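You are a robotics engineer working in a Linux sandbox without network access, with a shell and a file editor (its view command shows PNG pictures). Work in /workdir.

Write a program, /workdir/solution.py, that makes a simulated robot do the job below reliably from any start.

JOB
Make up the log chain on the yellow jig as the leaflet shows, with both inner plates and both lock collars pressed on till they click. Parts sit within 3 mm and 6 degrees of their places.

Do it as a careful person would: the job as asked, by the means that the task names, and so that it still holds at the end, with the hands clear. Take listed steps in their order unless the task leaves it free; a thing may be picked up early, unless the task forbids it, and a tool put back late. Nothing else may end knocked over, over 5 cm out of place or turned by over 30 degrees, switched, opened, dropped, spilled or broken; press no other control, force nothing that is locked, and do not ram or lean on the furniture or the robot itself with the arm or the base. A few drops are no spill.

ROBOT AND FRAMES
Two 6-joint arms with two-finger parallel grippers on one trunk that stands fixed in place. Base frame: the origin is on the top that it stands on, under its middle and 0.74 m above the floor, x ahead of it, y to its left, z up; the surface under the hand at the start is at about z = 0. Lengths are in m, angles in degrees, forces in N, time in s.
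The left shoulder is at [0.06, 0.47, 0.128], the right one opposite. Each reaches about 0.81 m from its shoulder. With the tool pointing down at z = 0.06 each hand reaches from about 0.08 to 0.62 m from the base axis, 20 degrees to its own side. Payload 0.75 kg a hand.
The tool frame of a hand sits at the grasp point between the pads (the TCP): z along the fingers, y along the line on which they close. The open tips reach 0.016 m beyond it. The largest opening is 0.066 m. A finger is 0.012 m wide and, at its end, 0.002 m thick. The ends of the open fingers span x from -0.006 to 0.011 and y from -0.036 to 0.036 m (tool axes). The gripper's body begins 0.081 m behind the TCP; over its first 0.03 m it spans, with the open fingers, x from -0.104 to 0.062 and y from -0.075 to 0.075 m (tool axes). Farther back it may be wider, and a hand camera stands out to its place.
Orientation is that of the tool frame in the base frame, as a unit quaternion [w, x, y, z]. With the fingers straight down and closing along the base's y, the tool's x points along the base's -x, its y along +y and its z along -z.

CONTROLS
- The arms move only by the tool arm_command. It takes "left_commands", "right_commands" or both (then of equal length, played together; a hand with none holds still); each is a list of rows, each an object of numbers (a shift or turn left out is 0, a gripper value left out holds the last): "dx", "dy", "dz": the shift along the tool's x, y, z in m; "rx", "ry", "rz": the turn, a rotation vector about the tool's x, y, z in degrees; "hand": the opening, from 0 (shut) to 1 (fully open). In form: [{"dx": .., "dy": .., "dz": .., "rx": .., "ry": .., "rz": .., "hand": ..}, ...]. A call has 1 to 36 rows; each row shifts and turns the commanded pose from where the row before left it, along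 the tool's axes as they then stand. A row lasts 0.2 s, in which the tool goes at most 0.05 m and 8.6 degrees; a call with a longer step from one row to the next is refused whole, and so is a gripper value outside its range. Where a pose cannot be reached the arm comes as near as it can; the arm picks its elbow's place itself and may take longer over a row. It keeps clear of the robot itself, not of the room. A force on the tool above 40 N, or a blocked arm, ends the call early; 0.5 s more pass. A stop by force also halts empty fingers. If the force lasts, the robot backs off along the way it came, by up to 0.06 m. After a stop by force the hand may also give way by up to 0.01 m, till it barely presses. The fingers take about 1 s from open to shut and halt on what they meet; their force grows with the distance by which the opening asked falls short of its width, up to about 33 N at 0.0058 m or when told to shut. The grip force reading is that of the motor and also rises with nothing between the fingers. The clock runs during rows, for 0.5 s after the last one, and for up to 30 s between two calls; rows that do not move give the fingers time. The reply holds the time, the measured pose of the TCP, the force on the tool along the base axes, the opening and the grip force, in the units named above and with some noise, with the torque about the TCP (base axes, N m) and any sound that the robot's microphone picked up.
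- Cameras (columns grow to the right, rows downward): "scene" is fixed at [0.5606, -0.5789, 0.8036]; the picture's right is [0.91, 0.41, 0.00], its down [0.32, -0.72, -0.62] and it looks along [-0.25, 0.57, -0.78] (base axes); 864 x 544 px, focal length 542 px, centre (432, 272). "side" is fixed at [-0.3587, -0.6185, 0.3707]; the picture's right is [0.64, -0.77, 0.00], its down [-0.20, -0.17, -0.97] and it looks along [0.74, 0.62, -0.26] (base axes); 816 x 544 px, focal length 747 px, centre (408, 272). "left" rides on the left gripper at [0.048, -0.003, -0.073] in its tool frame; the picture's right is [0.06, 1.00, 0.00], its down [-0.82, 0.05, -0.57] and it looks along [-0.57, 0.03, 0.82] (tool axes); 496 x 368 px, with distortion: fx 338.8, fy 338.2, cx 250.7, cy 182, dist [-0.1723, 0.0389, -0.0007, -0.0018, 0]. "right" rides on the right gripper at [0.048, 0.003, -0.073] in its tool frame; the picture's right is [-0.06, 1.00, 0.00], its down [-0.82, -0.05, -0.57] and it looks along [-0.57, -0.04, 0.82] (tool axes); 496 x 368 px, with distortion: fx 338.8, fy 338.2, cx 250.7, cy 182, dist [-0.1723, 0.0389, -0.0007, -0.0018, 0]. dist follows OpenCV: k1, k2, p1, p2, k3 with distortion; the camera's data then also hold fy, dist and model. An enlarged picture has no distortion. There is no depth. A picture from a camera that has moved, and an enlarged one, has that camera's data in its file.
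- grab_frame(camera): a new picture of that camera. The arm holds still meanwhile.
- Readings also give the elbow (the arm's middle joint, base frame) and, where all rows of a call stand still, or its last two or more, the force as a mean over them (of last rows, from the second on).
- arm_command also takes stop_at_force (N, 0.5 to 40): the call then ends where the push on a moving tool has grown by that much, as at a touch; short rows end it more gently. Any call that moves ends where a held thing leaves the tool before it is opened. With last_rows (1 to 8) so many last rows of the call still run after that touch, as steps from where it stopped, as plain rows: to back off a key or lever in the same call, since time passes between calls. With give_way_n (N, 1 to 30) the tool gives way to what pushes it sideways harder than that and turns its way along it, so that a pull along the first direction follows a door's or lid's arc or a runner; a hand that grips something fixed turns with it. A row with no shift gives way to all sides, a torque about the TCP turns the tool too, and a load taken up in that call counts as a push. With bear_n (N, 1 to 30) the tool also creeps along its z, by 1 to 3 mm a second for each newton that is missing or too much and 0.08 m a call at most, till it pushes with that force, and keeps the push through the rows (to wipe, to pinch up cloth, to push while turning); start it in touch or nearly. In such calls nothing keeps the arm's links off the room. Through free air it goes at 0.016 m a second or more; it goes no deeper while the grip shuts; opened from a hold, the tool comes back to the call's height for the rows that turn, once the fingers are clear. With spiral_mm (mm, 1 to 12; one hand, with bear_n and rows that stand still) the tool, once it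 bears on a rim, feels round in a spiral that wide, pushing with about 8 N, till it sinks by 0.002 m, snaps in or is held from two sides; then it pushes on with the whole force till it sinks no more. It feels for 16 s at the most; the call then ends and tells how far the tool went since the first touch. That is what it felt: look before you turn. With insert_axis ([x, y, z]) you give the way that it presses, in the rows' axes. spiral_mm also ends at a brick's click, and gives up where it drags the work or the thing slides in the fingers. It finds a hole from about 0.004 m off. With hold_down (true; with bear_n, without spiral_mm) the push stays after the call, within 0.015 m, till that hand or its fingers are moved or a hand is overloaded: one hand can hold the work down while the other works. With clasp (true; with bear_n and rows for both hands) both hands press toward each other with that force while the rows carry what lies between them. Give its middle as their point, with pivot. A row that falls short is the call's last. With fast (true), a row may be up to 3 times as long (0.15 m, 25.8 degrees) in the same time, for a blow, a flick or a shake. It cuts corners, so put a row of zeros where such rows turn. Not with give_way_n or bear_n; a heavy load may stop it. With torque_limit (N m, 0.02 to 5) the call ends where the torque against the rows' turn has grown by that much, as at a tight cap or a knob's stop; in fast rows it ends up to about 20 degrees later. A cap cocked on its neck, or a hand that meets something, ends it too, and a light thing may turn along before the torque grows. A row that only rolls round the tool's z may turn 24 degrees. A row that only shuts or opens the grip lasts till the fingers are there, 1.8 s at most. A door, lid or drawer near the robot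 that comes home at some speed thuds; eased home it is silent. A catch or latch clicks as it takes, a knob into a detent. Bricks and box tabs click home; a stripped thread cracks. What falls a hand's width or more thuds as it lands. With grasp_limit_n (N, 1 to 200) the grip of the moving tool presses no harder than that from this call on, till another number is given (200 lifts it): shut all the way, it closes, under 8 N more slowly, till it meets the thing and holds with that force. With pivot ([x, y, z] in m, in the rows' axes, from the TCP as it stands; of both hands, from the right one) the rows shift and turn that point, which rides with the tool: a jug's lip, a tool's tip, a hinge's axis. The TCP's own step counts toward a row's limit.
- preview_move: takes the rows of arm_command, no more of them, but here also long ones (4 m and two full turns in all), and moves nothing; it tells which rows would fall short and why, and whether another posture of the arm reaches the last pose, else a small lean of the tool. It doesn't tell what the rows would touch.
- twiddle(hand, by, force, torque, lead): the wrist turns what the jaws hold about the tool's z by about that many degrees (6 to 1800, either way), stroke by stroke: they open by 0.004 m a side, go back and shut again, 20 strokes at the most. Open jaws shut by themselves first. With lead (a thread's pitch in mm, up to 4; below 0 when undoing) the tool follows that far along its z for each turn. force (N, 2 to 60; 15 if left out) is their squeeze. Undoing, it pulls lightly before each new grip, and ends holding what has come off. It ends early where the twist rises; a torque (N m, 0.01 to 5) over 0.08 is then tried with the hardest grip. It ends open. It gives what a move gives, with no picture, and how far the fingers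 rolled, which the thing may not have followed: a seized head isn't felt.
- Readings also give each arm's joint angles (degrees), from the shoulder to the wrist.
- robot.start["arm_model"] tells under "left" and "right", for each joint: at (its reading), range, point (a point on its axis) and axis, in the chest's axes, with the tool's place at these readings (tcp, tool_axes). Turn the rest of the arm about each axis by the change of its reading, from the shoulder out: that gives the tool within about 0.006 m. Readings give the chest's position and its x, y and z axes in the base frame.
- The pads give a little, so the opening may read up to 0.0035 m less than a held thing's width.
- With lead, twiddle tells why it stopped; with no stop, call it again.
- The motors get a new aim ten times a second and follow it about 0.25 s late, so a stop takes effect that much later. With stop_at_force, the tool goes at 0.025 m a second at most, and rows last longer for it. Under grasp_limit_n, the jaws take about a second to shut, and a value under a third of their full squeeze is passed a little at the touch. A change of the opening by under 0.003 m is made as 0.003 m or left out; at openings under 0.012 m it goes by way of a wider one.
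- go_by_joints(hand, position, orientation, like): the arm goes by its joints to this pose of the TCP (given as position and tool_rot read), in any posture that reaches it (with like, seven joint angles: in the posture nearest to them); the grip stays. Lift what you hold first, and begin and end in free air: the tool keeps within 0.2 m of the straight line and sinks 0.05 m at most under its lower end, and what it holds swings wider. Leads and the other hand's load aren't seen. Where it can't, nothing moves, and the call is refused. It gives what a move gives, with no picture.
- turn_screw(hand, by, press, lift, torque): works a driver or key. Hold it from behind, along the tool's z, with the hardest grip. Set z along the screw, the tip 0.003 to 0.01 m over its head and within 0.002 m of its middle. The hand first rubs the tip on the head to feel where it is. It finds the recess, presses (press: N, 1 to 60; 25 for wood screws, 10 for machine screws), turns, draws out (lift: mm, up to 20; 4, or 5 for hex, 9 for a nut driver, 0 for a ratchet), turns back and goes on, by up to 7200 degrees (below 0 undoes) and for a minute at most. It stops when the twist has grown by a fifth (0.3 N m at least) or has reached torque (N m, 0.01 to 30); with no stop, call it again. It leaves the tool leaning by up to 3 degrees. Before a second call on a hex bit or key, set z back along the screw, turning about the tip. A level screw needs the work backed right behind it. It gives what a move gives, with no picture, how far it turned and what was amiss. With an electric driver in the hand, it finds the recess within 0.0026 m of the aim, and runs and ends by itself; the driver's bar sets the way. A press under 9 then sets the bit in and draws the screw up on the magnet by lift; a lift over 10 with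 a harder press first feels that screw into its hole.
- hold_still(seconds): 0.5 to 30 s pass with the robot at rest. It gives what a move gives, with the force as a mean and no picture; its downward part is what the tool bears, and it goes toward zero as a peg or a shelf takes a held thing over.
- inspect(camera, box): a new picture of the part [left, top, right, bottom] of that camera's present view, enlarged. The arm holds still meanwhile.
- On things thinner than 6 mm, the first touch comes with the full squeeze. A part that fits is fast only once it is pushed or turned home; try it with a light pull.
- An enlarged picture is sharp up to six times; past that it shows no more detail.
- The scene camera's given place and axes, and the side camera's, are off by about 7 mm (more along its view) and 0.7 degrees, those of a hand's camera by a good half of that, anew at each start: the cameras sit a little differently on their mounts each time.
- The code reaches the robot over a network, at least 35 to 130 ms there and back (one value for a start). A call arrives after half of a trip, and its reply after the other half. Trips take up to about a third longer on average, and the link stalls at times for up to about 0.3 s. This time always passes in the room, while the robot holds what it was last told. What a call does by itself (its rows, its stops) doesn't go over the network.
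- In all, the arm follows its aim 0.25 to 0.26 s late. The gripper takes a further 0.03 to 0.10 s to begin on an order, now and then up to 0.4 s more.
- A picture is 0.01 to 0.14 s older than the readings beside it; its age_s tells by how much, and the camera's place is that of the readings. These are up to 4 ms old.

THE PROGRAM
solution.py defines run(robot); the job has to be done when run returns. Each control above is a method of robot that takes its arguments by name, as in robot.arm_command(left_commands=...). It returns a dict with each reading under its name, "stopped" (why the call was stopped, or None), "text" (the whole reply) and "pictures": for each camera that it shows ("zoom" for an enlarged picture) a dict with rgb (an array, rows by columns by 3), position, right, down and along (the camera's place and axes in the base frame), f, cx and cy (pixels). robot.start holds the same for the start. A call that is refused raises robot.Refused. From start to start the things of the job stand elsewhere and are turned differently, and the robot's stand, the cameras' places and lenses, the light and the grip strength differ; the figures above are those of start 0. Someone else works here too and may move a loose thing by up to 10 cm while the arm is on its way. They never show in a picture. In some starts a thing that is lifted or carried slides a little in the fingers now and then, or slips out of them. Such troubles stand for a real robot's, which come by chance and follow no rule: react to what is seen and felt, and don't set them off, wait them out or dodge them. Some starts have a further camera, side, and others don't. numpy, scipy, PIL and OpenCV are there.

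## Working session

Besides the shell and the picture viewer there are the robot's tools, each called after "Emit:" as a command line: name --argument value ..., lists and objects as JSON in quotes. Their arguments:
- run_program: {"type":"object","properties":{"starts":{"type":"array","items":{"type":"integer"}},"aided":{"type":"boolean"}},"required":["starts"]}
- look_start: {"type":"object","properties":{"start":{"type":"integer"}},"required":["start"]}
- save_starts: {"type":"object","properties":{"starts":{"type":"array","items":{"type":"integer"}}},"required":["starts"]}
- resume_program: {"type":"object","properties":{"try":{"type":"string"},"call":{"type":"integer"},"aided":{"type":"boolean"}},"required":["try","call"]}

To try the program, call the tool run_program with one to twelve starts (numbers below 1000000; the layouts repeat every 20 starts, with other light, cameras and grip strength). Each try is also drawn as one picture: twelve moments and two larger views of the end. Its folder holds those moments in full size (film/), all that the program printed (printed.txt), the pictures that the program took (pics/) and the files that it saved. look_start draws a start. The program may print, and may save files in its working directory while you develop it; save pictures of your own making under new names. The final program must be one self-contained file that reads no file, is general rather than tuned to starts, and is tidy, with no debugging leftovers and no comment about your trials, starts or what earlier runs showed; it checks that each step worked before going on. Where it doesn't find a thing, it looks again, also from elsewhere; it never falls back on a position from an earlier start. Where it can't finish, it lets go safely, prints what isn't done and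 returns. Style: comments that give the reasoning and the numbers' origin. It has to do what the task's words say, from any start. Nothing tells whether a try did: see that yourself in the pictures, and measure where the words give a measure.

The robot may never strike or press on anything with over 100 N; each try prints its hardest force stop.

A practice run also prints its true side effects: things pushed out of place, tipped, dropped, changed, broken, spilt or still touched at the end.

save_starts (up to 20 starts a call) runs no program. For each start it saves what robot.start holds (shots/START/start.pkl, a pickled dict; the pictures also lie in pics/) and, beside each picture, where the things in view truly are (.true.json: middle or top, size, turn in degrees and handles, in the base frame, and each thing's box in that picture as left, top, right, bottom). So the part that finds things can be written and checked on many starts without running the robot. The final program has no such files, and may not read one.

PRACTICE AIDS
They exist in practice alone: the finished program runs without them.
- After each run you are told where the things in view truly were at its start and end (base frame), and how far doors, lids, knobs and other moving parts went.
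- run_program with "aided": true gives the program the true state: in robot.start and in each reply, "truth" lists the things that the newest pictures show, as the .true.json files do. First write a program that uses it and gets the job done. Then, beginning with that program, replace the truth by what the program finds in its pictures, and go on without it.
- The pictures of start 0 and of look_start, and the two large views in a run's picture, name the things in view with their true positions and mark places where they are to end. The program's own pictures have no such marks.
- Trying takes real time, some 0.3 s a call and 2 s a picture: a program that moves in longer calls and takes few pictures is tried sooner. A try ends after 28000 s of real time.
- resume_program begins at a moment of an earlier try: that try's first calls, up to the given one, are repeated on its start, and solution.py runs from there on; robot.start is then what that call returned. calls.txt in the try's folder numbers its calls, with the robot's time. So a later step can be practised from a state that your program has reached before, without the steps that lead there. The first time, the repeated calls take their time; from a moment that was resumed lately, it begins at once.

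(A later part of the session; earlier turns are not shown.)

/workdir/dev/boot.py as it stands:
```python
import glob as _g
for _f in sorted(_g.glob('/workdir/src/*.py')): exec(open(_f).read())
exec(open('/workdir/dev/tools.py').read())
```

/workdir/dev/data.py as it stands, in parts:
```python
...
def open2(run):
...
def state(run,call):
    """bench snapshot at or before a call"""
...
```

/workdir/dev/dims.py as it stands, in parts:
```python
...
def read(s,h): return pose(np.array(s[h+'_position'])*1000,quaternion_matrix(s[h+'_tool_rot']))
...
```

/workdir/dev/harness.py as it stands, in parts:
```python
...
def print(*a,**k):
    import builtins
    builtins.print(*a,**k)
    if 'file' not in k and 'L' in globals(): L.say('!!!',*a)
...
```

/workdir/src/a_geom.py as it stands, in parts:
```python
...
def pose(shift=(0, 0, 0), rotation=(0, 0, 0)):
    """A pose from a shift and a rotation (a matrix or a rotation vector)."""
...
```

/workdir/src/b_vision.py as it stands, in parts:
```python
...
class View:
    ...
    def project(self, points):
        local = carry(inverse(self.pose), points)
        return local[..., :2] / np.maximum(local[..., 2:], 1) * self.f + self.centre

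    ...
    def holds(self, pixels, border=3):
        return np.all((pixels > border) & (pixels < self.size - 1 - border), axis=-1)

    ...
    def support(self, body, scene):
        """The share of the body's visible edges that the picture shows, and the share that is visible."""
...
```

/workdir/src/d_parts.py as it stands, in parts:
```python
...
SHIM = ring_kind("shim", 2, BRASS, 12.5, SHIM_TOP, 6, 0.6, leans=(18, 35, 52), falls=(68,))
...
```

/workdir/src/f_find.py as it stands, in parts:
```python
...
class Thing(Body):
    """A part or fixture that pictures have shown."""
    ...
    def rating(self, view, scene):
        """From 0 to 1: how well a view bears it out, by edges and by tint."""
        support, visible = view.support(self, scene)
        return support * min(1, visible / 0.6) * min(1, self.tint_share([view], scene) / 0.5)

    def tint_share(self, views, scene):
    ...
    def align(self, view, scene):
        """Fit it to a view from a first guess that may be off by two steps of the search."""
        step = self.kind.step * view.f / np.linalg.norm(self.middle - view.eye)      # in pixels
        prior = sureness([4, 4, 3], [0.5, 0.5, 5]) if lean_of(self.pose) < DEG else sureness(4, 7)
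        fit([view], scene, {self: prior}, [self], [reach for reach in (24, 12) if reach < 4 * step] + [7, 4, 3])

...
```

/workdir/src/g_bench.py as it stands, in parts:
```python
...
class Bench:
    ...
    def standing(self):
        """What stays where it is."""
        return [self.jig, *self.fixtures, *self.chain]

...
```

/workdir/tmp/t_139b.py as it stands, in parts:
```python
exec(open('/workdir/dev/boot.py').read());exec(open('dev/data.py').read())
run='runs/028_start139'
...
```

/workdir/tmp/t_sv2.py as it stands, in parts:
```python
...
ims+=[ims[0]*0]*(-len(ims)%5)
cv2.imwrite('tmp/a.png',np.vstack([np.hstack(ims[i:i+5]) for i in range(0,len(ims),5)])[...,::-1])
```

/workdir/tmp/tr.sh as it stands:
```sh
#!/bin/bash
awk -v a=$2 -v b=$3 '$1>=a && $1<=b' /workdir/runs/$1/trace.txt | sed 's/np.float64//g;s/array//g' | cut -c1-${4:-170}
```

Emit:
run_program --starts '[145,146,147,148,149,150,151,152,153,154,155,156]'

```text
start 145: the program ran to its end; ended at 944 s after 599 calls; force stops 0; side effects: none; picture: runs/029_start145/film.png
truly, at the start (base frame, m): pin link middle [0.253, 0.281, 0.029], turned -174.0 degrees; bush link middle [0.481, 0.243, 0.017], turned 103.0 degrees; chain roller middle [0.295, 0.391, 0.013], turned -120.0 degrees; chain roller middle [0.35, 0.269, 0.013], turned -109.0 degrees; brass shim middle [0.498, 0.02, 0.001], turned 87.0 degrees; bush link middle [0.397, 0.391, 0.017], turned 29.0 degrees; chain roller middle [0.132, 0.028, 0.013], turned -104.0 degrees; chain roller middle [0.24, 0.049, 0.013], turned -146.0 degrees; brass shim middle [0.309, 0.059, 0.007], turned 144.0 degrees; spur plate middle [0.479, -0.169, 0.014], turned -98.0 degrees; inner plate middle [0.3, -0.201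, 0.013], turned -89.0 degrees; lock collar middle [0.435, 0.013, 0.006], turned 74.0 degrees; inner plate middle [0.255, -0.055, 0.002], turned -97.0 degrees; lock collar middle [0.386, -0.24, 0.006], turned -25.0 degrees; sanding arbor middle [0.305, -0.33, 0.061], turned -90.0 degrees; leaflet middle [0.648, 0.051, 0.133], turned -90.0 degrees
truly, at the end (base frame, m): pin link middle [0.354, 0.076, 0.041], turned -90.0 degrees; bush link middle [0.355, 0.01, 0.033], turned 90.0 degrees; chain roller middle [0.354, 0.108, 0.033], turned -163.0 degrees; chain roller middle [0.354, 0.174, 0.033], turned -109.0 degrees; brass shim middle [0.354, 0.042, 0.052], turned 88.0 degrees; bush link middle [0.354, 0.141, 0.033], turned 89.0 degrees; chain roller middle [0.355, -0.023, 0.033], turned 0.0 degrees; chain roller middle [0.354, 0.043, 0.033], turned -129.0 degrees; brass shim middle [0.354, 0.108, 0.052], turned 86.0 degrees; spur plate middle [0.366, 0.075, 0.055], turned -90.0 degrees; inner plate middle [0.355, 0.01, 0.049], turned 90.0 degrees; lock collar middle [0.354, 0.043, 0.063], turned 89.0 degrees; inner plate middle [0.354, 0.141, 0.049], turned 90.0 degrees; lock collar middle [0.354, 0.109, 0.063], turned 6.0 degrees; pilot drill middle [0.305, -0.39, 0.059], turned 90.0 degrees; thumb screw middle [0.305, -0.44, 0.034], turned 90.0 degrees
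pin link: it hasn't gone home
The chain is made up; both inner plates and both collars have clicked.
real 2008 cpu 113

start 146: the program ran to its end; ended at 936 s after 573 calls; force stops 0; side effects: none; picture: runs/029_start146/film.png
truly, at the start (base frame, m): pin link middle [0.104, 0.093, 0.029], turned -28.0 degrees; bush link middle [0.339, 0.241, 0.017], turned -53.0 degrees; chain roller middle [0.14, -0.079, 0.013], turned -173.0 degrees; chain roller middle [0.204, 0.104, 0.013], turned 71.0 degrees; brass shim middle [0.256, -0.056, 0.001], turned 138.0 degrees; bush link middle [0.112, 0.264, 0.017], turned 175.0 degrees; chain roller middle [0.201, -0.045, 0.013], turned 158.0 degrees; chain roller middle [0.101, -0.135, 0.013], turned -173.0 degrees; brass shim middle [0.138, 0.201, 0.001], turned -44.0 degrees; spur plate middle [0.388, -0.202, 0.014], turned -89.0 degrees; inner plate middle [0.217, -0.256, 0.012], turned -118.0 degrees; lock collar middle [0.379, 0.159, 0.006], turned -137.0 degrees; inner plate middle [0.323, -0.209, 0.014], turned -92.0 degrees; lock collar middle [0.466, -0.281, 0.006], turned -86.0 degrees; leaflet middle [0.571, 0.031, 0.133], turned -96.0 degrees; sanding arbor middle [0.255, -0.38, 0.061], turned -90.0 degrees
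truly, at the end (base frame, m): pin link middle [0.305, 0.025, 0.041], turned 90.0 degrees; bush link middle [0.305, 0.091, 0.033], turned -90.0 degrees; chain roller middle [0.305, -0.008, 0.033], turned 141.0 degrees; chain roller middle [0.304, 0.058, 0.033], turned 74.0 degrees; brass shim middle [0.305, -0.007, 0.052], turned 18.0 degrees; bush link middle [0.305, -0.04, 0.033], turned -90.0 degrees; chain roller middle [0.305, -0.073, 0.033], turned 157.0 degrees; chain roller middle [0.305, 0.124, 0.033], turned -106.0 degrees; brass shim middle [0.304, 0.058, 0.052], turned -18.0 degrees; spur plate middle [0.317, 0.026, 0.055], turned -90.0 degrees; inner plate middle [0.305, 0.091, 0.049], turned 90.0 degrees; lock collar middle [0.305, 0.058, 0.063], turned -152.0 degrees; inner plate middle [0.305, -0.04, 0.049], turned 90.0 degrees; lock collar middle [0.305, -0.008, 0.063], turned -25.0 degrees; pilot drill middle [0.255, -0.44, 0.059], turned 90.0 degrees; thumb screw middle [0.255, -0.49, 0.034], turned 90.0 degrees
spur plate: the fingers closed to 21 mm
spur plate: the fingers closed to 22 mm
The chain is made up; both inner plates and both collars have clicked.
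real 1853 cpu 112

start 147: the program ran to its end; ended at 1169 s after 767 calls; force stops 0; side effects: none; picture: runs/029_start147/film.png
truly, at the start (base frame, m): pin link middle [0.187, 0.218, 0.029], turned -5.0 degrees; bush link middle [0.208, 0.32, 0.017], turned 3.0 degrees; chain roller middle [0.301, 0.36, 0.013], turned 135.0 degrees; chain roller middle [0.163, 0.035, 0.013], turned 176.0 degrees; brass shim middle [0.13, 0.111, 0.001], turned 9.0 degrees; bush link middle [0.059, 0.317, 0.017], turned -117.0 degrees; chain roller middle [0.098, -0.111, 0.013], turned 6.0 degrees; chain roller middle [0.091, -0.166, 0.013], turned -51.0 degrees; brass shim middle [0.192, 0.119, 0.001], turned 127.0 degrees; spur plate middle [0.332, -0.21, 0.014], turned -90.0 degrees; inner plate middle [0.173, -0.214, 0.014], turned -94.0 degrees; lock collar middle [0.333, -0.039, 0.006], turned 99.0 degrees; inner plate middle [0.237, -0.211, 0.014], turned -77.0 degrees; lock collar middle [0.317, -0.29, 0.006], turned 175.0 degrees; leaflet middle [0.516, 0.118, 0.133], turned -89.0 degrees; wide washer middle [0.335, -0.4, 0.014], turned 90.0 degrees
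truly, at the end (base frame, m): pin link middle [0.254, 0.024, 0.041], turned 90.0 degrees; bush link middle [0.255, -0.041, 0.033], turned 91.0 degrees; chain roller middle [0.255, 0.123, 0.033], turned 103.0 degrees; chain roller middle [0.254, 0.058, 0.033], turned 147.0 degrees; brass shim middle [0.254, -0.009, 0.052], turned 83.0 degrees; bush link middle [0.254, 0.091, 0.033], turned -91.0 degrees; chain roller middle [0.254, -0.009, 0.033], turned -64.0 degrees; chain roller middle [0.256, -0.075, 0.033], turned -4.0 degrees; brass shim middle [0.254, 0.058, 0.052], turned 134.0 degrees; spur plate middle [0.266, 0.024, 0.055], turned -90.0 degrees; inner plate middle [0.255, -0.041, 0.049], turned -89.0 degrees; lock collar middle [0.254, 0.057, 0.063], turned 113.0 degrees; inner plate middle [0.254, 0.091, 0.049], turned 89.0 degrees; lock collar middle [0.254, -0.009, 0.063], turned -155.0 degrees; brass washer middle [0.335, -0.475, 0.014], turned 90.0 degrees; pilot drill middle [0.205, -0.44, 0.059], turned 90.0 degrees
shim: it isn't where it was
The chain is made up; both inner plates and both collars have clicked.
real 2259 cpu 191

start 148: the program ran to its end; ended at 808 s after 518 calls; force stops 0; side effects: none; picture: runs/029_start148/film.png
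truly, at the start (base frame, m): pin link middle [0.24, 0.134, 0.029], turned -87.0 degrees; bush link middle [0.18, 0.239, 0.017], turned -1.0 degrees; chain roller middle [0.174, 0.314, 0.013], turned 74.0 degrees; chain roller middle [0.178, 0.011, 0.013], turned -85.0 degrees; brass shim middle [0.4, 0.204, 0.001], turned -30.0 degrees; bush link middle [0.466, 0.311, 0.017], turned 122.0 degrees; chain roller middle [0.434, -0.024, 0.013], turned -76.0 degrees; chain roller middle [0.286, 0.002, 0.013], turned -91.0 degrees; brass shim middle [0.372, 0.279, 0.001], turned 115.0 degrees; spur plate middle [0.447, -0.214, 0.014], turned -93.0 degrees; inner plate middle [0.232, -0.134, 0.002], turned -114.0 degrees; lock collar middle [0.485, -0.062, 0.006], turned -10.0 degrees; inner plate middle [0.355, -0.21, 0.014], turned -90.0 degrees; lock collar middle [0.373, -0.124, 0.006], turned 175.0 degrees; sanding arbor middle [0.305, -0.38, 0.061], turned -90.0 degrees; leaflet middle [0.643, -0.009, 0.133], turned -90.0 degrees
truly, at the end (base frame, m): pin link middle [0.354, 0.025, 0.041], turned -90.0 degrees; bush link middle [0.354, 0.091, 0.033], turned 89.0 degrees; chain roller middle [0.354, 0.124, 0.033], turned 78.0 degrees; chain roller middle [0.354, -0.008, 0.033], turned -38.0 degrees; brass shim middle [0.354, -0.008, 0.052], turned -46.0 degrees; bush link middle [0.355, -0.041, 0.033], turned -89.0 degrees; chain roller middle [0.356, -0.075, 0.033], turned 43.0 degrees; chain roller middle [0.353, 0.058, 0.033], turned -87.0 degrees; brass shim middle [0.354, 0.057, 0.052], turned 88.0 degrees; spur plate middle [0.367, 0.024, 0.055], turned -90.0 degrees; inner plate middle [0.355, -0.041, 0.049], turned -89.0 degrees; lock collar middle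 [0.354, 0.058, 0.063], turned 6.0 degrees; inner plate middle [0.354, 0.091, 0.049], turned -91.0 degrees; lock collar middle [0.354, -0.008, 0.063], turned 160.0 degrees; pilot drill middle [0.305, -0.44, 0.059], turned 90.0 degrees; thumb screw middle [0.305, -0.49, 0.034], turned 90.0 degrees
The chain is made up; both inner plates and both collars have clicked.
real 1673 cpu 99

start 149: the program ran to its end; ended at 1067 s after 827 calls; force stops 0; side effects: none; picture: runs/029_start149/film.png
truly, at the start (base frame, m): pin link middle [0.531, 0.335, 0.029], turned 83.0 degrees; bush link middle [0.174, 0.314, 0.017], turned -70.0 degrees; chain roller middle [0.182, -0.033, 0.013], turned 25.0 degrees; chain roller middle [0.256, -0.071, 0.013], turned -149.0 degrees; brass shim middle [0.168, 0.128, 0.001], turned 40.0 degrees; bush link middle [0.446, 0.299, 0.017], turned 103.0 degrees; chain roller middle [0.499, -0.082, 0.013], turned -86.0 degrees; chain roller middle [0.461, -0.007, 0.013], turned 5.0 degrees; brass shim middle [0.233, 0.053, 0.001], turned -102.0 degrees; spur plate middle [0.439, -0.202, 0.014], turned -90.0 degrees; inner plate middle [0.257, -0.211, 0.014], turned -73.0 degrees; lock collar middle [0.505, -0.018, 0.006], turned 72.0 degrees; inner plate middle [0.333, -0.213, 0.014], turned -81.0 degrees; lock collar middle [0.429, -0.066, 0.006], turned 37.0 degrees; sanding arbor middle [0.305, -0.38, 0.061], turned -90.0 degrees; pilot drill middle [0.305, -0.44, 0.059], turned 90.0 degrees
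truly, at the end (base frame, m): pin link middle [0.354, 0.025, 0.041], turned 90.0 degrees; bush link middle [0.355, -0.041, 0.033], turned 91.0 degrees; chain roller middle [0.354, 0.058, 0.033], turned 88.0 degrees; chain roller middle [0.356, -0.074, 0.033], turned -146.0 degrees; brass shim middle [0.354, 0.058, 0.052], turned -99.0 degrees; bush link middle [0.354, 0.091, 0.033], turned 89.0 degrees; chain roller middle [0.354, -0.009, 0.033], turned -86.0 degrees; chain roller middle [0.354, 0.124, 0.033], turned 137.0 degrees; brass shim middle [0.354, -0.008, 0.052], turned -73.0 degrees; spur plate middle [0.366, 0.024, 0.055], turned -90.0 degrees; inner plate middle [0.355, -0.041, 0.049], turned -89.0 degrees; lock collar middle [0.354, 0.058, 0.063], turned 83.0 degrees; inner plate middle [0.354, 0.091, 0.049], turned -90.0 degrees; lock collar middle [0.354, -0.008, 0.063], turned 111.0 degrees; pilot drill middle [0.305, -0.44, 0.059], turned 90.0 degrees; thumb screw middle [0.305, -0.49, 0.034], turned 90.0 degrees
bush link: stopped in row 6 (left hand): the held thing left the tool; the commanded pose is now the measured one
roller: stopped in row 6 (left hand): the held thing left the tool; the commanded pose is now the measured one
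shim: it isn't in its place
The chain is made up; both inner plates and both collars have clicked.
real 2159 cpu 125

start 150: the program ran to its end; ended at 1028 s after 580 calls; force stops 0; side effects: none; picture: runs/029_start150/film.png
truly, at the start (base frame, m): pin link middle [0.24, 0.283, 0.029], turned 4.0 degrees; bush link middle [0.14, 0.116, 0.017], turned 11.0 degrees; chain roller middle [0.216, 0.2, 0.013], turned 56.0 degrees; chain roller middle [0.389, 0.162, 0.013], turned -109.0 degrees; brass shim middle [0.544, 0.224, 0.001], turned 59.0 degrees; bush link middle [0.309, 0.189, 0.017], turned 43.0 degrees; chain roller middle [0.179, 0.032, 0.013], turned -167.0 degrees; chain roller middle [0.402, -0.124, 0.013], turned 171.0 degrees; brass shim middle [0.384, -0.073, 0.012], turned 40.0 degrees; spur plate middle [0.43, -0.261, 0.014], turned -102.0 degrees; inner plate middle [0.166, -0.27, 0.002], turned -71.0 degrees; lock collar middle [0.391, -0.076, 0.006], turned 116.0 degrees; inner plate middle [0.193, -0.147, 0.002], turned -119.0 degrees; lock collar middle [0.377, -0.176, 0.006], turned -49.0 degrees; leaflet middle [0.589, -0.025, 0.133], turned -90.0 degrees; sanding arbor middle [0.255, -0.43, 0.061], turned -90.0 degrees
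truly, at the end (base frame, m): pin link middle [0.305, -0.025, 0.041], turned 90.0 degrees; bush link middle [0.305, -0.091, 0.033], turned -90.0 degrees; chain roller middle [0.304, 0.074, 0.033], turned 56.0 degrees; chain roller middle [0.305, 0.008, 0.033], turned -108.0 degrees; brass shim middle [0.305, -0.059, 0.052], turned -26.0 degrees; bush link middle [0.305, 0.041, 0.033], turned 91.0 degrees; chain roller middle [0.305, -0.124, 0.033], turned -120.0 degrees; chain roller middle [0.305, -0.058, 0.033], turned -173.0 degrees; brass shim middle [0.305, 0.008, 0.052], turned -54.0 degrees; spur plate middle [0.317, -0.026, 0.055], turned -90.0 degrees; inner plate middle [0.305, 0.041, 0.049], turned -89.0 degrees; lock collar middle [0.305, -0.058, 0.063], turned 129.0 degrees; inner plate middle [0.305, -0.091, 0.049], turned -90.0 degrees; lock collar middle [0.305, 0.008, 0.063], turned -114.0 degrees; thumb screw middle [0.255, -0.54, 0.034], turned 90.0 degrees; wide washer middle [0.385, -0.45, 0.014], turned 90.0 degrees
inner plate: stopped in row 6 (right hand): the held thing left the tool; the commanded pose is now the measured one
inner plate: no grip is free after all
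inner plate: it isn't where it was
shim: it isn't where it was
The chain is made up; both inner plates and both collars have clicked.
real 1943 cpu 132

start 151: the program ran to its end; ended at 927 s after 616 calls; force stops 0; side effects: none; picture: runs/029_start151/film.png
truly, at the start (base frame, m): pin link middle [0.227, 0.222, 0.029], turned 80.0 degrees; bush link middle [0.377, 0.358, 0.017], turned 64.0 degrees; chain roller middle [0.251, 0.134, 0.013], turned 80.0 degrees; chain roller middle [0.142, 0.256, 0.013], turned 31.0 degrees; brass shim middle [0.475, 0.132, 0.01], turned -14.0 degrees; bush link middle [0.457, 0.22, 0.017], turned 19.0 degrees; chain roller middle [0.42, 0.02, 0.013], turned -55.0 degrees; chain roller middle [0.246, 0.015, 0.013], turned -169.0 degrees; brass shim middle [0.352, 0.233, 0.001], turned 137.0 degrees; spur plate middle [0.447, -0.188, 0.013], turned -90.0 degrees; inner plate middle [0.216, -0.199, 0.002], turned -73.0 degrees; lock collar middle [0.506, -0.115, 0.006], turned 150.0 degrees; inner plate middle [0.369, -0.202, 0.014], turned -90.0 degrees; lock collar middle [0.394, -0.324, 0.006], turned -22.0 degrees; sanding arbor middle [0.305, -0.38, 0.061], turned -90.0 degrees; pilot drill middle [0.305, -0.44, 0.059], turned 90.0 degrees
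truly, at the end (base frame, m): pin link middle [0.355, 0.025, 0.041], turned 90.0 degrees; bush link middle [0.355, 0.09, 0.033], turned 90.0 degrees; chain roller middle [0.355, 0.123, 0.033], turned 96.0 degrees; chain roller middle [0.354, 0.058, 0.033], turned 38.0 degrees; brass shim middle [0.355, -0.008, 0.052], turned -18.0 degrees; bush link middle [0.355, -0.041, 0.033], turned -90.0 degrees; chain roller middle [0.355, -0.009, 0.033], turned -68.0 degrees; chain roller middle [0.355, -0.075, 0.033], turned 176.0 degrees; brass shim middle [0.354, 0.057, 0.052], turned 121.0 degrees; spur plate middle [0.367, 0.024, 0.055], turned -90.0 degrees; inner plate middle [0.355, 0.09, 0.049], turned -90.0 degrees; lock collar middle [0.355, 0.058, 0.063], turned 161.0 degrees; inner plate middle [0.355, -0.041, 0.049], turned -90.0 degrees; lock collar middle [0.355, -0.008, 0.063], turned -112.0 degrees; pilot drill middle [0.305, -0.44, 0.059], turned 90.0 degrees; thumb screw middle [0.305, -0.49, 0.034], turned 90.0 degrees
bush link: it isn't between the fingers
The chain is made up; both inner plates and both collars have clicked.
real 1943 cpu 110

start 152: the program ran to its end; ended at 1193 s after 888 calls; force stops 0; side effects: none; picture: runs/029_start152/film.png
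truly, at the start (base frame, m): pin link middle [0.223, 0.229, 0.029], turned -8.0 degrees; bush link middle [0.214, -0.023, 0.017], turned 152.0 degrees; chain roller middle [0.404, 0.419, 0.013], turned 45.0 degrees; chain roller middle [0.288, 0.118, 0.013], turned -140.0 degrees; brass shim middle [0.415, 0.26, 0.001], turned 70.0 degrees; bush link middle [0.514, 0.397, 0.017], turned 63.0 degrees; chain roller middle [0.157, -0.199, 0.013], turned -111.0 degrees; chain roller middle [0.432, 0.167, 0.013], turned 176.0 degrees; brass shim middle [0.431, 0.109, 0.001], turned 126.0 degrees; spur plate middle [0.433, -0.159, 0.014], turned -96.0 degrees; inner plate middle [0.304, -0.138, 0.012], turned -90.0 degrees; lock collar middle [0.489, 0.26, 0.006], turned 122.0 degrees; inner plate middle [0.355, -0.16, 0.014], turned -90.0 degrees; lock collar middle [0.434, -0.04, 0.006], turned -19.0 degrees; sanding arbor middle [0.305, -0.33, 0.061], turned -90.0 degrees; pilot drill middle [0.305, -0.39, 0.059], turned 90.0 degrees
truly, at the end (base frame, m): pin link middle [0.355, 0.075, 0.041], turned 91.0 degrees; bush link middle [0.355, 0.009, 0.033], turned -90.0 degrees; chain roller middle [0.355, 0.042, 0.033], turned -14.0 degrees; chain roller middle [0.355, 0.174, 0.033], turned -129.0 degrees; brass shim middle [0.354, 0.108, 0.052], turned 55.0 degrees; bush link middle [0.355, 0.141, 0.033], turned 90.0 degrees; chain roller middle [0.354, -0.025, 0.033], turned 129.0 degrees; chain roller middle [0.354, 0.108, 0.033], turned 176.0 degrees; brass shim middle [0.355, 0.042, 0.052], turned 80.0 degrees; spur plate middle [0.367, 0.075, 0.055], turned -89.0 degrees; inner plate middle [0.355, 0.141, 0.049], turned -90.0 degrees; lock collar middle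 [0.355, 0.108, 0.063], turned 93.0 degrees; inner plate middle [0.355, 0.009, 0.049], turned -90.0 degrees; lock collar middle [0.355, 0.042, 0.063], turned -77.0 degrees; pilot drill middle [0.305, -0.39, 0.059], turned 90.0 degrees; thumb screw middle [0.305, -0.44, 0.034], turned 90.0 degrees
roller: it isn't between the fingers
shim: no shim is to be seen
The chain is made up; both inner plates and both collars have clicked.
real 2400 cpu 185

start 153: the program ran to its end; ended at 1038 s after 701 calls; force stops 0; side effects: none; picture: runs/029_start153/film.png
truly, at the start (base frame, m): pin link middle [0.436, 0.324, 0.029], turned 63.0 degrees; bush link middle [0.248, 0.152, 0.017], turned 95.0 degrees; chain roller middle [0.159, 0.082, 0.013], turned 86.0 degrees; chain roller middle [0.212, 0.02, 0.013], turned -59.0 degrees; brass shim middle [0.379, 0.221, 0.001], turned -40.0 degrees; bush link middle [0.125, 0.27, 0.017], turned -88.0 degrees; chain roller middle [0.13, -0.204, 0.013], turned 142.0 degrees; chain roller middle [0.208, -0.068, 0.013], turned -96.0 degrees; brass shim middle [0.272, -0.078, 0.001], turned -81.0 degrees; spur plate middle [0.454, -0.205, 0.014], turned -87.0 degrees; inner plate middle [0.247, -0.233, 0.013], turned -95.0 degrees; lock collar middle [0.421, 0.003, 0.006], turned -17.0 degrees; inner plate middle [0.386, -0.209, 0.014], turned -96.0 degrees; lock collar middle [0.445, -0.06, 0.006], turned 145.0 degrees; sanding arbor middle [0.305, -0.38, 0.061], turned -90.0 degrees; leaflet middle [0.618, -0.105, 0.133], turned -96.0 degrees
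truly, at the end (base frame, m): pin link middle [0.355, 0.026, 0.041], turned 91.0 degrees; bush link middle [0.354, 0.091, 0.033], turned 89.0 degrees; chain roller middle [0.355, 0.125, 0.033], turned 87.0 degrees; chain roller middle [0.356, -0.074, 0.033], turned -72.0 degrees; brass shim middle [0.354, 0.058, 0.052], turned -55.0 degrees; bush link middle [0.355, -0.041, 0.033], turned 91.0 degrees; chain roller middle [0.355, -0.008, 0.033], turned 115.0 degrees; chain roller middle [0.353, 0.059, 0.033], turned -50.0 degrees; brass shim middle [0.355, -0.008, 0.052], turned -67.0 degrees; spur plate middle [0.366, 0.026, 0.055], turned -89.0 degrees; inner plate middle [0.354, 0.091, 0.049], turned -91.0 degrees; lock collar middle [0.354, 0.059, 0.063], turned -167.0 degrees; inner plate middle [0.355, -0.041, 0.049], turned -89.0 degrees; lock collar middle [0.355, -0.007, 0.063], turned 158.0 degrees; pilot drill middle [0.305, -0.44, 0.059], turned 90.0 degrees; thumb screw middle [0.305, -0.49, 0.034], turned 90.0 degrees
inner plate: it isn't where it was
shim: it isn't in its place
shim: stopped in row 4 (right hand): the held thing left the tool; the commanded pose is now the measured one
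The chain is made up; both inner plates and both collars have clicked.
real 2086 cpu 144

start 154: the program ran to its end; ended at 1000 s after 619 calls; force stops 0; side effects: none; picture: runs/029_start154/film.png
truly, at the start (base frame, m): pin link middle [0.205, 0.384, 0.029], turned 133.0 degrees; bush link middle [0.376, 0.386, 0.017], turned 60.0 degrees; chain roller middle [0.117, 0.163, 0.013], turned 54.0 degrees; chain roller middle [0.238, 0.304, 0.013], turned 101.0 degrees; brass shim middle [0.201, -0.002, 0.001], turned 1.0 degrees; bush link middle [0.5, 0.358, 0.017], turned 78.0 degrees; chain roller middle [0.355, 0.126, 0.013], turned -50.0 degrees; chain roller middle [0.337, 0.275, 0.013], turned 75.0 degrees; brass shim middle [0.343, -0.206, 0.007], turned -6.0 degrees; spur plate middle [0.438, -0.171, 0.014], turned -96.0 degrees; inner plate middle [0.176, -0.106, 0.002], turned -82.0 degrees; lock collar middle [0.449, 0.107, 0.006], turned -161.0 degrees; inner plate middle [0.279, -0.156, 0.014], turned -92.0 degrees; lock collar middle [0.303, -0.274, 0.006], turned -170.0 degrees; leaflet middle [0.595, 0.067, 0.133], turned -89.0 degrees; sanding arbor middle [0.255, -0.33, 0.061], turned -90.0 degrees
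truly, at the end (base frame, m): pin link middle [0.304, 0.076, 0.041], turned 90.0 degrees; bush link middle [0.304, 0.141, 0.033], turned 89.0 degrees; chain roller middle [0.304, 0.043, 0.033], turned 91.0 degrees; brass shim middle [0.304, 0.043, 0.052], turned 15.0 degrees; bush link middle [0.305, 0.01, 0.033], turned 91.0 degrees; chain roller middle [0.304, 0.174, 0.033], turned -63.0 degrees; chain roller middle [0.303, 0.108, 0.033], turned 47.0 degrees; spur plate middle [0.316, 0.075, 0.055], turned -90.0 degrees; inner plate middle [0.304, 0.141, 0.049], turned -91.0 degrees; lock collar middle [0.304, 0.043, 0.063], turned 143.0 degrees; inner plate middle [0.305, 0.01, 0.049], turned 91.0 degrees; lock collar middle [0.304, 0.109, 0.063], turned 44.0 degrees; pilot drill middle [0.255, -0.39, 0.059], turned 90.0 degrees; thumb screw middle [0.255, -0.44, 0.034], turned 90.0 degrees; brass washer middle [0.385, -0.425, 0.014], turned 90.0 degrees; sanding arbor middle [0.255, -0.33, 0.061], turned -90.0 degrees
roller: it isn't between the fingers
The chain is made up; both inner plates and both collars have clicked.
real 1938 cpu 120

start 155: the program ran to its end; ended at 982 s after 634 calls; force stops 0; side effects: none; picture: runs/029_start155/film.png
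truly, at the start (base frame, m): pin link middle [0.453, 0.38, 0.029], turned 6.0 degrees; bush link middle [0.087, 0.289, 0.017], turned 34.0 degrees; chain roller middle [0.435, 0.146, 0.013], turned -114.0 degrees; chain roller middle [0.284, 0.07, 0.013], turned 75.0 degrees; brass shim middle [0.465, -0.072, 0.001], turned -3.0 degrees; bush link middle [0.226, 0.225, 0.017], turned 76.0 degrees; chain roller middle [0.197, -0.166, 0.013], turned -113.0 degrees; chain roller middle [0.16, 0.116, 0.013], turned -169.0 degrees; brass shim middle [0.461, 0.267, 0.001], turned -23.0 degrees; spur plate middle [0.445, -0.249, 0.014], turned -88.0 degrees; inner plate middle [0.274, -0.204, 0.014], turned -91.0 degrees; lock collar middle [0.376, 0.242, 0.006], turned -158.0 degrees; inner plate middle [0.355, -0.21, 0.014], turned -90.0 degrees; lock collar middle [0.345, -0.224, 0.006], turned 104.0 degrees; sanding arbor middle [0.305, -0.38, 0.061], turned -90.0 degrees; leaflet middle [0.645, 0.069, 0.133], turned -90.0 degrees
truly, at the end (base frame, m): pin link middle [0.355, 0.025, 0.041], turned 90.0 degrees; bush link middle [0.355, -0.041, 0.033], turned -90.0 degrees; chain roller middle [0.355, 0.124, 0.033], turned -113.0 degrees; chain roller middle [0.354, 0.058, 0.033], turned 74.0 degrees; brass shim middle [0.354, -0.008, 0.052], turned 13.0 degrees; bush link middle [0.355, 0.091, 0.033], turned -90.0 degrees; chain roller middle [0.355, -0.075, 0.033], turned -125.0 degrees; chain roller middle [0.354, -0.008, 0.033], turned -138.0 degrees; brass shim middle [0.355, 0.057, 0.052], turned -52.0 degrees; spur plate middle [0.367, 0.024, 0.055], turned -90.0 degrees; inner plate middle [0.355, -0.041, 0.049], turned -90.0 degrees; lock collar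 middle [0.355, 0.058, 0.063], turned 172.0 degrees; inner plate middle [0.355, 0.091, 0.049], turned -90.0 degrees; lock collar middle [0.354, -0.008, 0.063], turned -48.0 degrees; pilot drill middle [0.305, -0.44, 0.059], turned 90.0 degrees; thumb screw middle [0.305, -0.49, 0.034], turned 90.0 degrees
bush link: it isn't between the fingers
The chain is made up; both inner plates and both collars have clicked.
real 1989 cpu 125

start 156: the program ran to its end; ended at 899 s after 647 calls; force stops 0; side effects: none; picture: runs/029_start156/film.png
truly, at the start (base frame, m): pin link middle [0.26, 0.312, 0.029], turned 91.0 degrees; bush link middle [0.148, -0.013, 0.017], turned 31.0 degrees; chain roller middle [0.248, -0.042, 0.013], turned -48.0 degrees; chain roller middle [0.379, 0.238, 0.013], turned 21.0 degrees; brass shim middle [0.476, 0.17, 0.001], turned 5.0 degrees; bush link middle [0.482, 0.298, 0.017], turned 59.0 degrees; chain roller middle [0.198, -0.096, 0.013], turned 145.0 degrees; chain roller middle [0.468, -0.096, 0.013], turned -176.0 degrees; brass shim middle [0.188, 0.136, 0.001], turned 65.0 degrees; spur plate middle [0.534, -0.202, 0.002], turned -96.0 degrees; inner plate middle [0.306, -0.203, 0.014], turned -91.0 degrees; lock collar middle [0.413, 0.147, 0.006], turned 143.0 degrees; inner plate middle [0.381, -0.21, 0.014], turned -95.0 degrees; lock collar middle [0.449, -0.007, 0.006], turned -126.0 degrees; sanding arbor middle [0.305, -0.38, 0.061], turned -90.0 degrees; leaflet middle [0.642, 0.094, 0.133], turned -91.0 degrees
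truly, at the end (base frame, m): pin link middle [0.355, 0.025, 0.041], turned 91.0 degrees; bush link middle [0.355, -0.041, 0.033], turned 90.0 degrees; chain roller middle [0.355, 0.123, 0.033], turned 26.0 degrees; chain roller middle [0.354, 0.057, 0.033], turned 5.0 degrees; brass shim middle [0.356, -0.009, 0.052], turned -31.0 degrees; bush link middle [0.355, 0.091, 0.033], turned 90.0 degrees; chain roller middle [0.355, -0.075, 0.033], turned 116.0 degrees; chain roller middle [0.355, -0.009, 0.033], turned -160.0 degrees; brass shim middle [0.355, 0.058, 0.052], turned 70.0 degrees; spur plate middle [0.368, 0.025, 0.055], turned -89.0 degrees; inner plate middle [0.355, 0.091, 0.049], turned -90.0 degrees; lock collar middle [0.355, 0.058, 0.063], turned 100.0 degrees; inner plate middle [0.355, -0.041, 0.049], turned -90.0 degrees; lock collar middle [0.356, -0.008, 0.063], turned 176.0 degrees; pilot drill middle [0.305, -0.44, 0.059], turned 90.0 degrees; thumb screw middle [0.305, -0.49, 0.034], turned 90.0 degrees
The chain is made up; both inner plates and both collars have clicked.
real 1905 cpu 99
```

View /workdir/runs/029_start154/film.png

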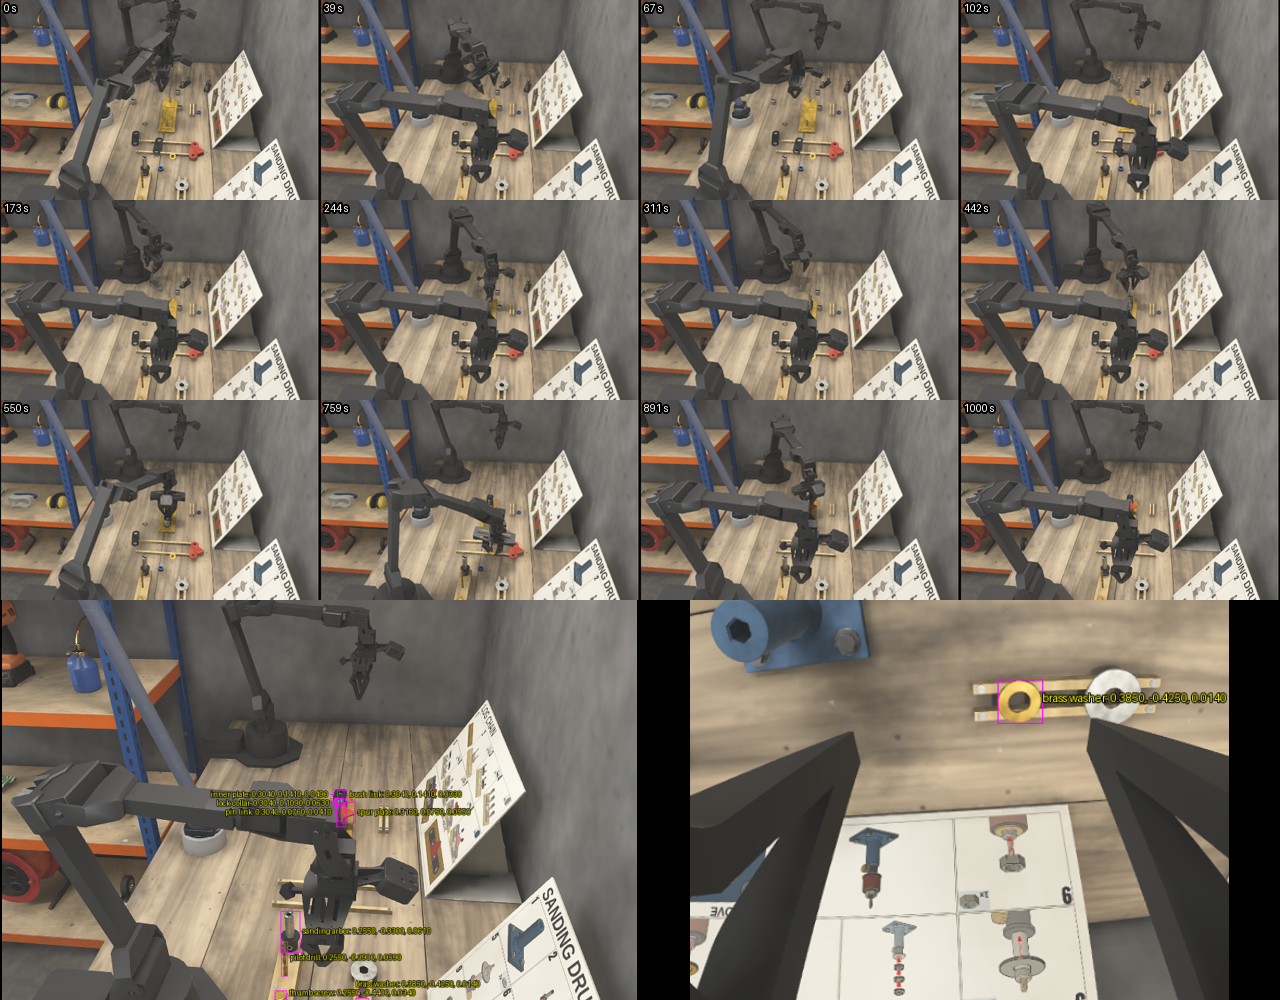

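```bash
cd /workdir && f(){ awk "/=== advance $2/{f=1} f{print} /=== advance $3/{exit}" runs/$1/trace.txt | grep -v "settle\|in hand\|chain \|sight off\|placing" | sed 's/np.float64//g;s/  */ /g' | cut -c1-170 | head -$4; echo; }; f 029_start152 shim spur 26; f 029_start147 shim spur 22;  f 029_start146 spur lock 26
```

```text
534 701s === advance shim 2
540 712s close []
583 757s close []
661 864s !!! shim: no shim is to be seen
661 864s === advance shim 2
672 882s close []
684 905s close [('shim', 0.76, 406.2, 271.8, 1.3, 0)]
684 905s found [(array([423., 120., 1.]), 0, 1.72), (array([406., 272., 1.]), 0, 1.76)]
684 905s grip 0.01 left [406. 272. 1.] lean 0 partlean 0 gap 35.00 tips -0.00 q [-31. 34. 90. 2. 57. -0.] cpu 0.07
686 907s close [('shim', 0.76, 406.2, 271.9, 1.3, 0)]
686 907s grip 0.01 left [406. 272. 1.] lean 0 partlean 0 gap 35.00 tips 0.00 q [-31. 34. 90. 2. 57. -1.] cpu 0.05
690 913s last look [-0.07 0.3 1.11]
692 916s lower short 1.38 miss 1.06 F [-0.3 0.7 9.6]
693 917s gap 0 -> 23.80 33.30
703 929s lower short 0.23 miss 0.21 F [ 1.1 -1.4 2.2]
704 931s lower short -0.63 miss 0.24 F [ 1.2 -2.3 2.5]
705 932s gap 32.00 -> 31.50 0.10
709 936s verify 0.70 [-0.01 -0.33 -0. ] [ 0. -0. -0.08]
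709 936s === advance shim 1
709 936s grip 0.02 left [423. 120. 1.] lean 0 partlean 0 gap 35.00 tips -0.00 q [-44. 52. 57. 2. 72. -42.] cpu 0.05
711 938s close [('shim', 0.74, 423.0, 120.5, 1.3, 0)]
711 938s grip 0.02 left [423. 120. 1.] lean 0 partlean 0 gap 35.00 tips -0.00 q [-44. 52. 57. 2. 72. -44.] cpu 0.05
715 945s last look [-0.39 0.04 0.98]
717 948s lower short 1.39 miss 1.11 F [ 0.7 -0.9 9.3]
718 949s gap 0 -> 23.80 32.50
729 964s lower short -0.36 miss 0.41 F [ 1.1 -2.1 1.9]

522 817s === advance shim 2
526 826s close [('shim', 0.44, 239.1, 25.6, 24.6, 83)]
526 826s found [(array([136., 108., 1.]), 0, 1.67), (array([239., 26., 25.]), 83, 1.44)]
526 826s grip 12.16 left [239. 26. 25.] lean 18 partlean 83 gap 35.00 tips 13.44 q [-71. 32. 91. 11. 42. -95.] cpu 0.52
528 834s close []
528 834s !!! shim: it isn't where it was
528 834s === advance shim 2
533 842s close [('shim', 0.75, 136.4, 107.5, 1.3, 0)]
551 880s close [('shim', 0.66, 171.6, 157.1, 1.3, 0)]
560 896s close []
573 921s close [('shim', 0.82, 172.1, 157.3, 1.3, 0), ('shim', 0.75, 136.7, 108.2, 1.3, 0)]
573 921s found [(array([172., 157., 1.]), 0, 1.82), (array([137., 108., 1.]), 0, 1.75)]
573 921s grip 0.01 left [172. 157. 1.] lean 0 partlean 0 gap 35.00 tips 0.00 q [-70. 20. 112. -2. 49. -3.] cpu 0.07
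575 926s close [('shim', 0.71, 172.0, 157.3, 1.3, 0), ('shim', 0.75, 136.6, 108.1, 1.3, 0)]
575 926s grip 0.01 left [172. 157. 1.] lean 0 partlean 0 gap 35.00 tips -0.00 q [-70. 20. 112. -2. 49. -1.] cpu 0.06
578 930s last look [0.16 0.02 0.39]
580 933s lower short 1.23 miss 1.76 F [ 0.8 -0.2 11.3]
581 934s gap 0 -> 23.80 33.20
590 946s lower short -0.18 miss 0.08 F [ 1.3 -0.1 2.7]
591 948s lower short 0.44 miss 0.24 F [ 0.4 -0.3 3.9]
592 950s gap 32.00 -> 31.80 0.20
595 953s verify 0.67 [-0.36 -0.24 -0. ] [-0. 0. -0.1]

437 723s === advance spur plate 1
437 723s grip 1.01 right [ 377. -215. 14.] lean 10 partlean 0 gap 65.60 tips 9.00 q [ 45. 34. 88. -8. 64. 135.] cpu 0.02
440 728s close [('spur p', 0.58, 377.9, -213.5, 17.0, 1), ('lock c', -0.21, 465.9, -295.1, 6.5, 0)]
440 728s grip 0.95 right [ 378. -213. 17.] lean 9 partlean 1 gap 65.60 tips 12.10 q [ 44. 33. 89. -7. 64. 134.] cpu 0.02
445 738s last look [-0.44 -0.41 -1.39]
449 742s lower short 1.81 miss 4.05 F [ 0.2 -1.6 7.2]
450 744s gap 0 -> 20.80 33.20
451 745s gap 65.60 -> 65.90 0.50
451 745s !!! spur plate: the fingers closed to 21 mm
452 748s === advance spur plate 1
452 748s grip 1.01 right [ 377. -214. 16.] lean 9 partlean 1 gap 65.60 tips 10.60 q [ 45. 35. 87. -7. 64. -45.] cpu 0.02
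455 753s close [('spur p', 0.54, 367.5, -216.1, 14.0, 0), ('lock c', 0.89, 466.2, -295.7, 6.0, 0)]
455 753s grip 1.04 right [ 368. -216. 14.] lean 10 partlean 0 gap 65.60 tips 9.00 q [ 46. 34. 89. -7. 64. -42.] cpu 0.02
459 760s last look [ 0.31 -0.63 0.96]
463 765s lower short 2.29 miss 4.64 F [ 0.2 -0.9 8.6]
464 766s gap 0 -> 21.90 32.70
465 768s gap 65.60 -> 65.90 0.20
465 768s !!! spur plate: the fingers closed to 22 mm
466 770s === advance spur plate 1
466 770s grip 3.01 right [ 368. -217. 15.] lean 10 partlean 0 gap 65.60 tips 9.96 q [ 45. 33. 90. -8. 64. 137.] cpu 0.04
469 776s close [('spur p', 0.71, 359.3, -216.7, 14.0, 0)]
469 776s grip 0.88 right [ 359. -217. 14.] lean 10 partlean 0 gap 65.60 tips 9.00 q [ 37. 28. 98. 10. 48. -61.] cpu 0.02
473 787s last look [ 0.24 -0.56 0.63]
474 789s lower short 0.19 miss 0.47 F [-0.6 0.3 1.7]
475 791s gap 0 -> 55.10 32.60
487 804s lower short -2.34 miss 0.64 F [-0.6 -0.8 1.6]
```

```bash
cd /workdir && grep -c " verify" runs/029_start154/trace.txt; grep " verify" runs/029_start154/trace.txt | awk '{printf "%s ",$4}'; echo; sed -n '/^437 .*advance spur/,/^475 /p' runs/029_start146/trace.txt | grep "settle\|lower\|last look" | cut -c1-120
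cat > tmp/t_152.py <<'EOF'
exec(open('/workdir/dev/boot.py').read());exec(open('dev/data.py').read())
ims=[]
def crop(v,pt,r,txt):
    c=v.project(pt);r=int(r*v.f/np.linalg.norm(v.eye-pt))
    im=cv2.resize(cv2.getRectSubPix(v.rgb,(2*r,2*r),tuple(map(float,c))),(250,250));cv2.putText(im,txt,(5,20),0,0.7,(255,255,255),2);ims.append(im)
run='runs/029_start152'
log,notes,V,jig=open2(run);B=state(run,534)
pt=np.array([406,272,1.])
for i,v in V.items():
    if (i<200 or 534<i<685) and v.holds(v.project(pt),10):
        t=Thing(SHIM,pose((406,272,0)));t.align(v,B.standing());s,vis=v.support(t,B.standing())
        if vis>0.3 and s>0.3: print(i,v.side,'d',round(np.linalg.norm(v.eye-pt)),'r %.2f sup %.2f vis %.2f tint %.2f'%(t.rating(v,B.standing()),s,vis,t.tint_share([v],B.standing())));crop(v,pt,50,str(i))
prev=None
for n in notes:
    if n[1]=='loose':
        s=[(p[1][:2,3].round(-1).tolist(),round(float(p[3]),1)) for p in n[2] if p[0]=='shim']
        if [x[0] for x in s]!=prev: print(n[0],s)
        prev=[x[0] for x in s]
ims=ims[:10];del log,V
run='runs/029_start154'
log,notes,V,jig=open2(run)
vs=[int(l.split()[0]) for l in open(run+'/trace.txt') if ' verify' in l]
ims+=[ims[0]*0]*(-len(ims)%5)
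for k in (6,9,10,11,13): 
    v=V[vs[k]];ims.append(cv2.resize(v.rgb,(250,250)))
cv2.imwrite('tmp/a.png',np.vstack([np.hstack(ims[i:i+5]) for i in range(0,len(ims),5)])[...,::-1])
EOF
OPENBLAS_NUM_THREADS=1 python3 tmp/t_152.py | cut -c1-150
```

```text
14
0.79 0.67 0.71 0.78 0.73 0.82 0.80 0.80 0.74 0.66 0.68 0.74 0.75 0.80 
444 738s  settle 0.54
445 738s  last look [-0.44 -0.41 -1.39]
449 742s  lower short 1.81 miss 4.05 F [ 0.2 -1.6  7.2]
458 760s  settle 1.10
459 760s  last look [ 0.31 -0.63  0.96]
463 765s  lower short 2.29 miss 4.64 F [ 0.2 -0.9  8.6]
472 787s  settle 0.51
473 787s  last look [ 0.24 -0.56  0.63]
474 789s  lower short 0.19 miss 0.47 F [-0.6  0.3  1.7]
19 left d 387 r 0.85 sup 0.85 vis 1.00 tint 1.00
27 left d 331 r 0.50 sup 0.73 vis 0.41 tint 0.67
54 left d 324 r 0.74 sup 0.74 vis 1.00 tint 1.00
57 left d 308 r 0.84 sup 0.84 vis 1.00 tint 1.00
64 left d 386 r 0.74 sup 0.74 vis 1.00 tint 1.00
74 right d 398 r 0.76 sup 0.76 vis 0.90 tint 1.00
89 right d 398 r 0.73 sup 0.73 vis 1.00 tint 1.00
119 right d 611 r 0.59 sup 0.74 vis 0.48 tint 1.00
160 scene d 1535 r 0.75 sup 0.75 vis 1.00 tint 1.00
173 scene d 1535 r 0.77 sup 0.77 vis 1.00 tint 1.00
176 scene d 1535 r 0.78 sup 0.78 vis 1.00 tint 1.00
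538 left d 402 r 0.82 sup 0.82 vis 1.00 tint 1.00
540 left d 185 r 0.00 sup 0.67 vis 1.00 tint 0.00
543 left d 319 r 0.64 sup 0.80 vis 0.48 tint 0.89
553 scene d 1535 r 0.77 sup 0.77 vis 1.00 tint 1.00
560 scene d 1535 r 0.75 sup 0.75 vis 1.00 tint 1.00
566 scene d 1535 r 0.78 sup 0.78 vis 1.00 tint 1.00
579 left d 291 r 0.43 sup 0.70 vis 0.37 tint 0.88
598 left d 286 r 0.77 sup 0.77 vis 1.00 tint 1.00
620 left d 222 r 0.69 sup 0.69 vis 0.99 tint 1.00
682 scene d 1535 r 0.76 sup 0.76 vis 1.00 tint 1.00
684 left d 193 r 0.77 sup 0.77 vis 1.00 tint 1.00
153 []
173 [([420.0, 120.0], 0.4), ([410.0, 270.0], 0.4)]
176 [([410.0, 270.0], 1.5), ([420.0, 120.0], 1.2)]
176 [([420.0, 120.0], 2.9), ([410.0, 270.0], 2.5)]
308 [([420.0, 120.0], 4.9)]
538 [([420.0, 120.0], 5.1), ([410.0, 270.0], 0.4)]
540 [([420.0, 120.0], 5.1)]
553 [([420.0, 120.0], 5.8), ([410.0, 270.0], 0.4)]
557 [([420.0, 120.0], 6.2)]
566 [([420.0, 120.0], 7.0), ([410.0, 270.0], 0.4)]
568 [([420.0, 120.0], 7.0)]
581 [([420.0, 120.0], 7.4), ([310.0, 100.0], 0.1)]
583 [([420.0, 120.0], 7.4)]
598 [([420.0, 120.0], 7.5), ([410.0, 270.0], 0.4)]
604 [([420.0, 120.0], 7.5)]
669 [([420.0, 120.0], 8.2), ([320.0, 90.0], 0.0)]
672 [([420.0, 120.0], 8.2)]
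682 [([420.0, 120.0], 9.0), ([410.0, 270.0], 0.4)]
711 [([420.0, 120.0], 10.3)]
741 []
```

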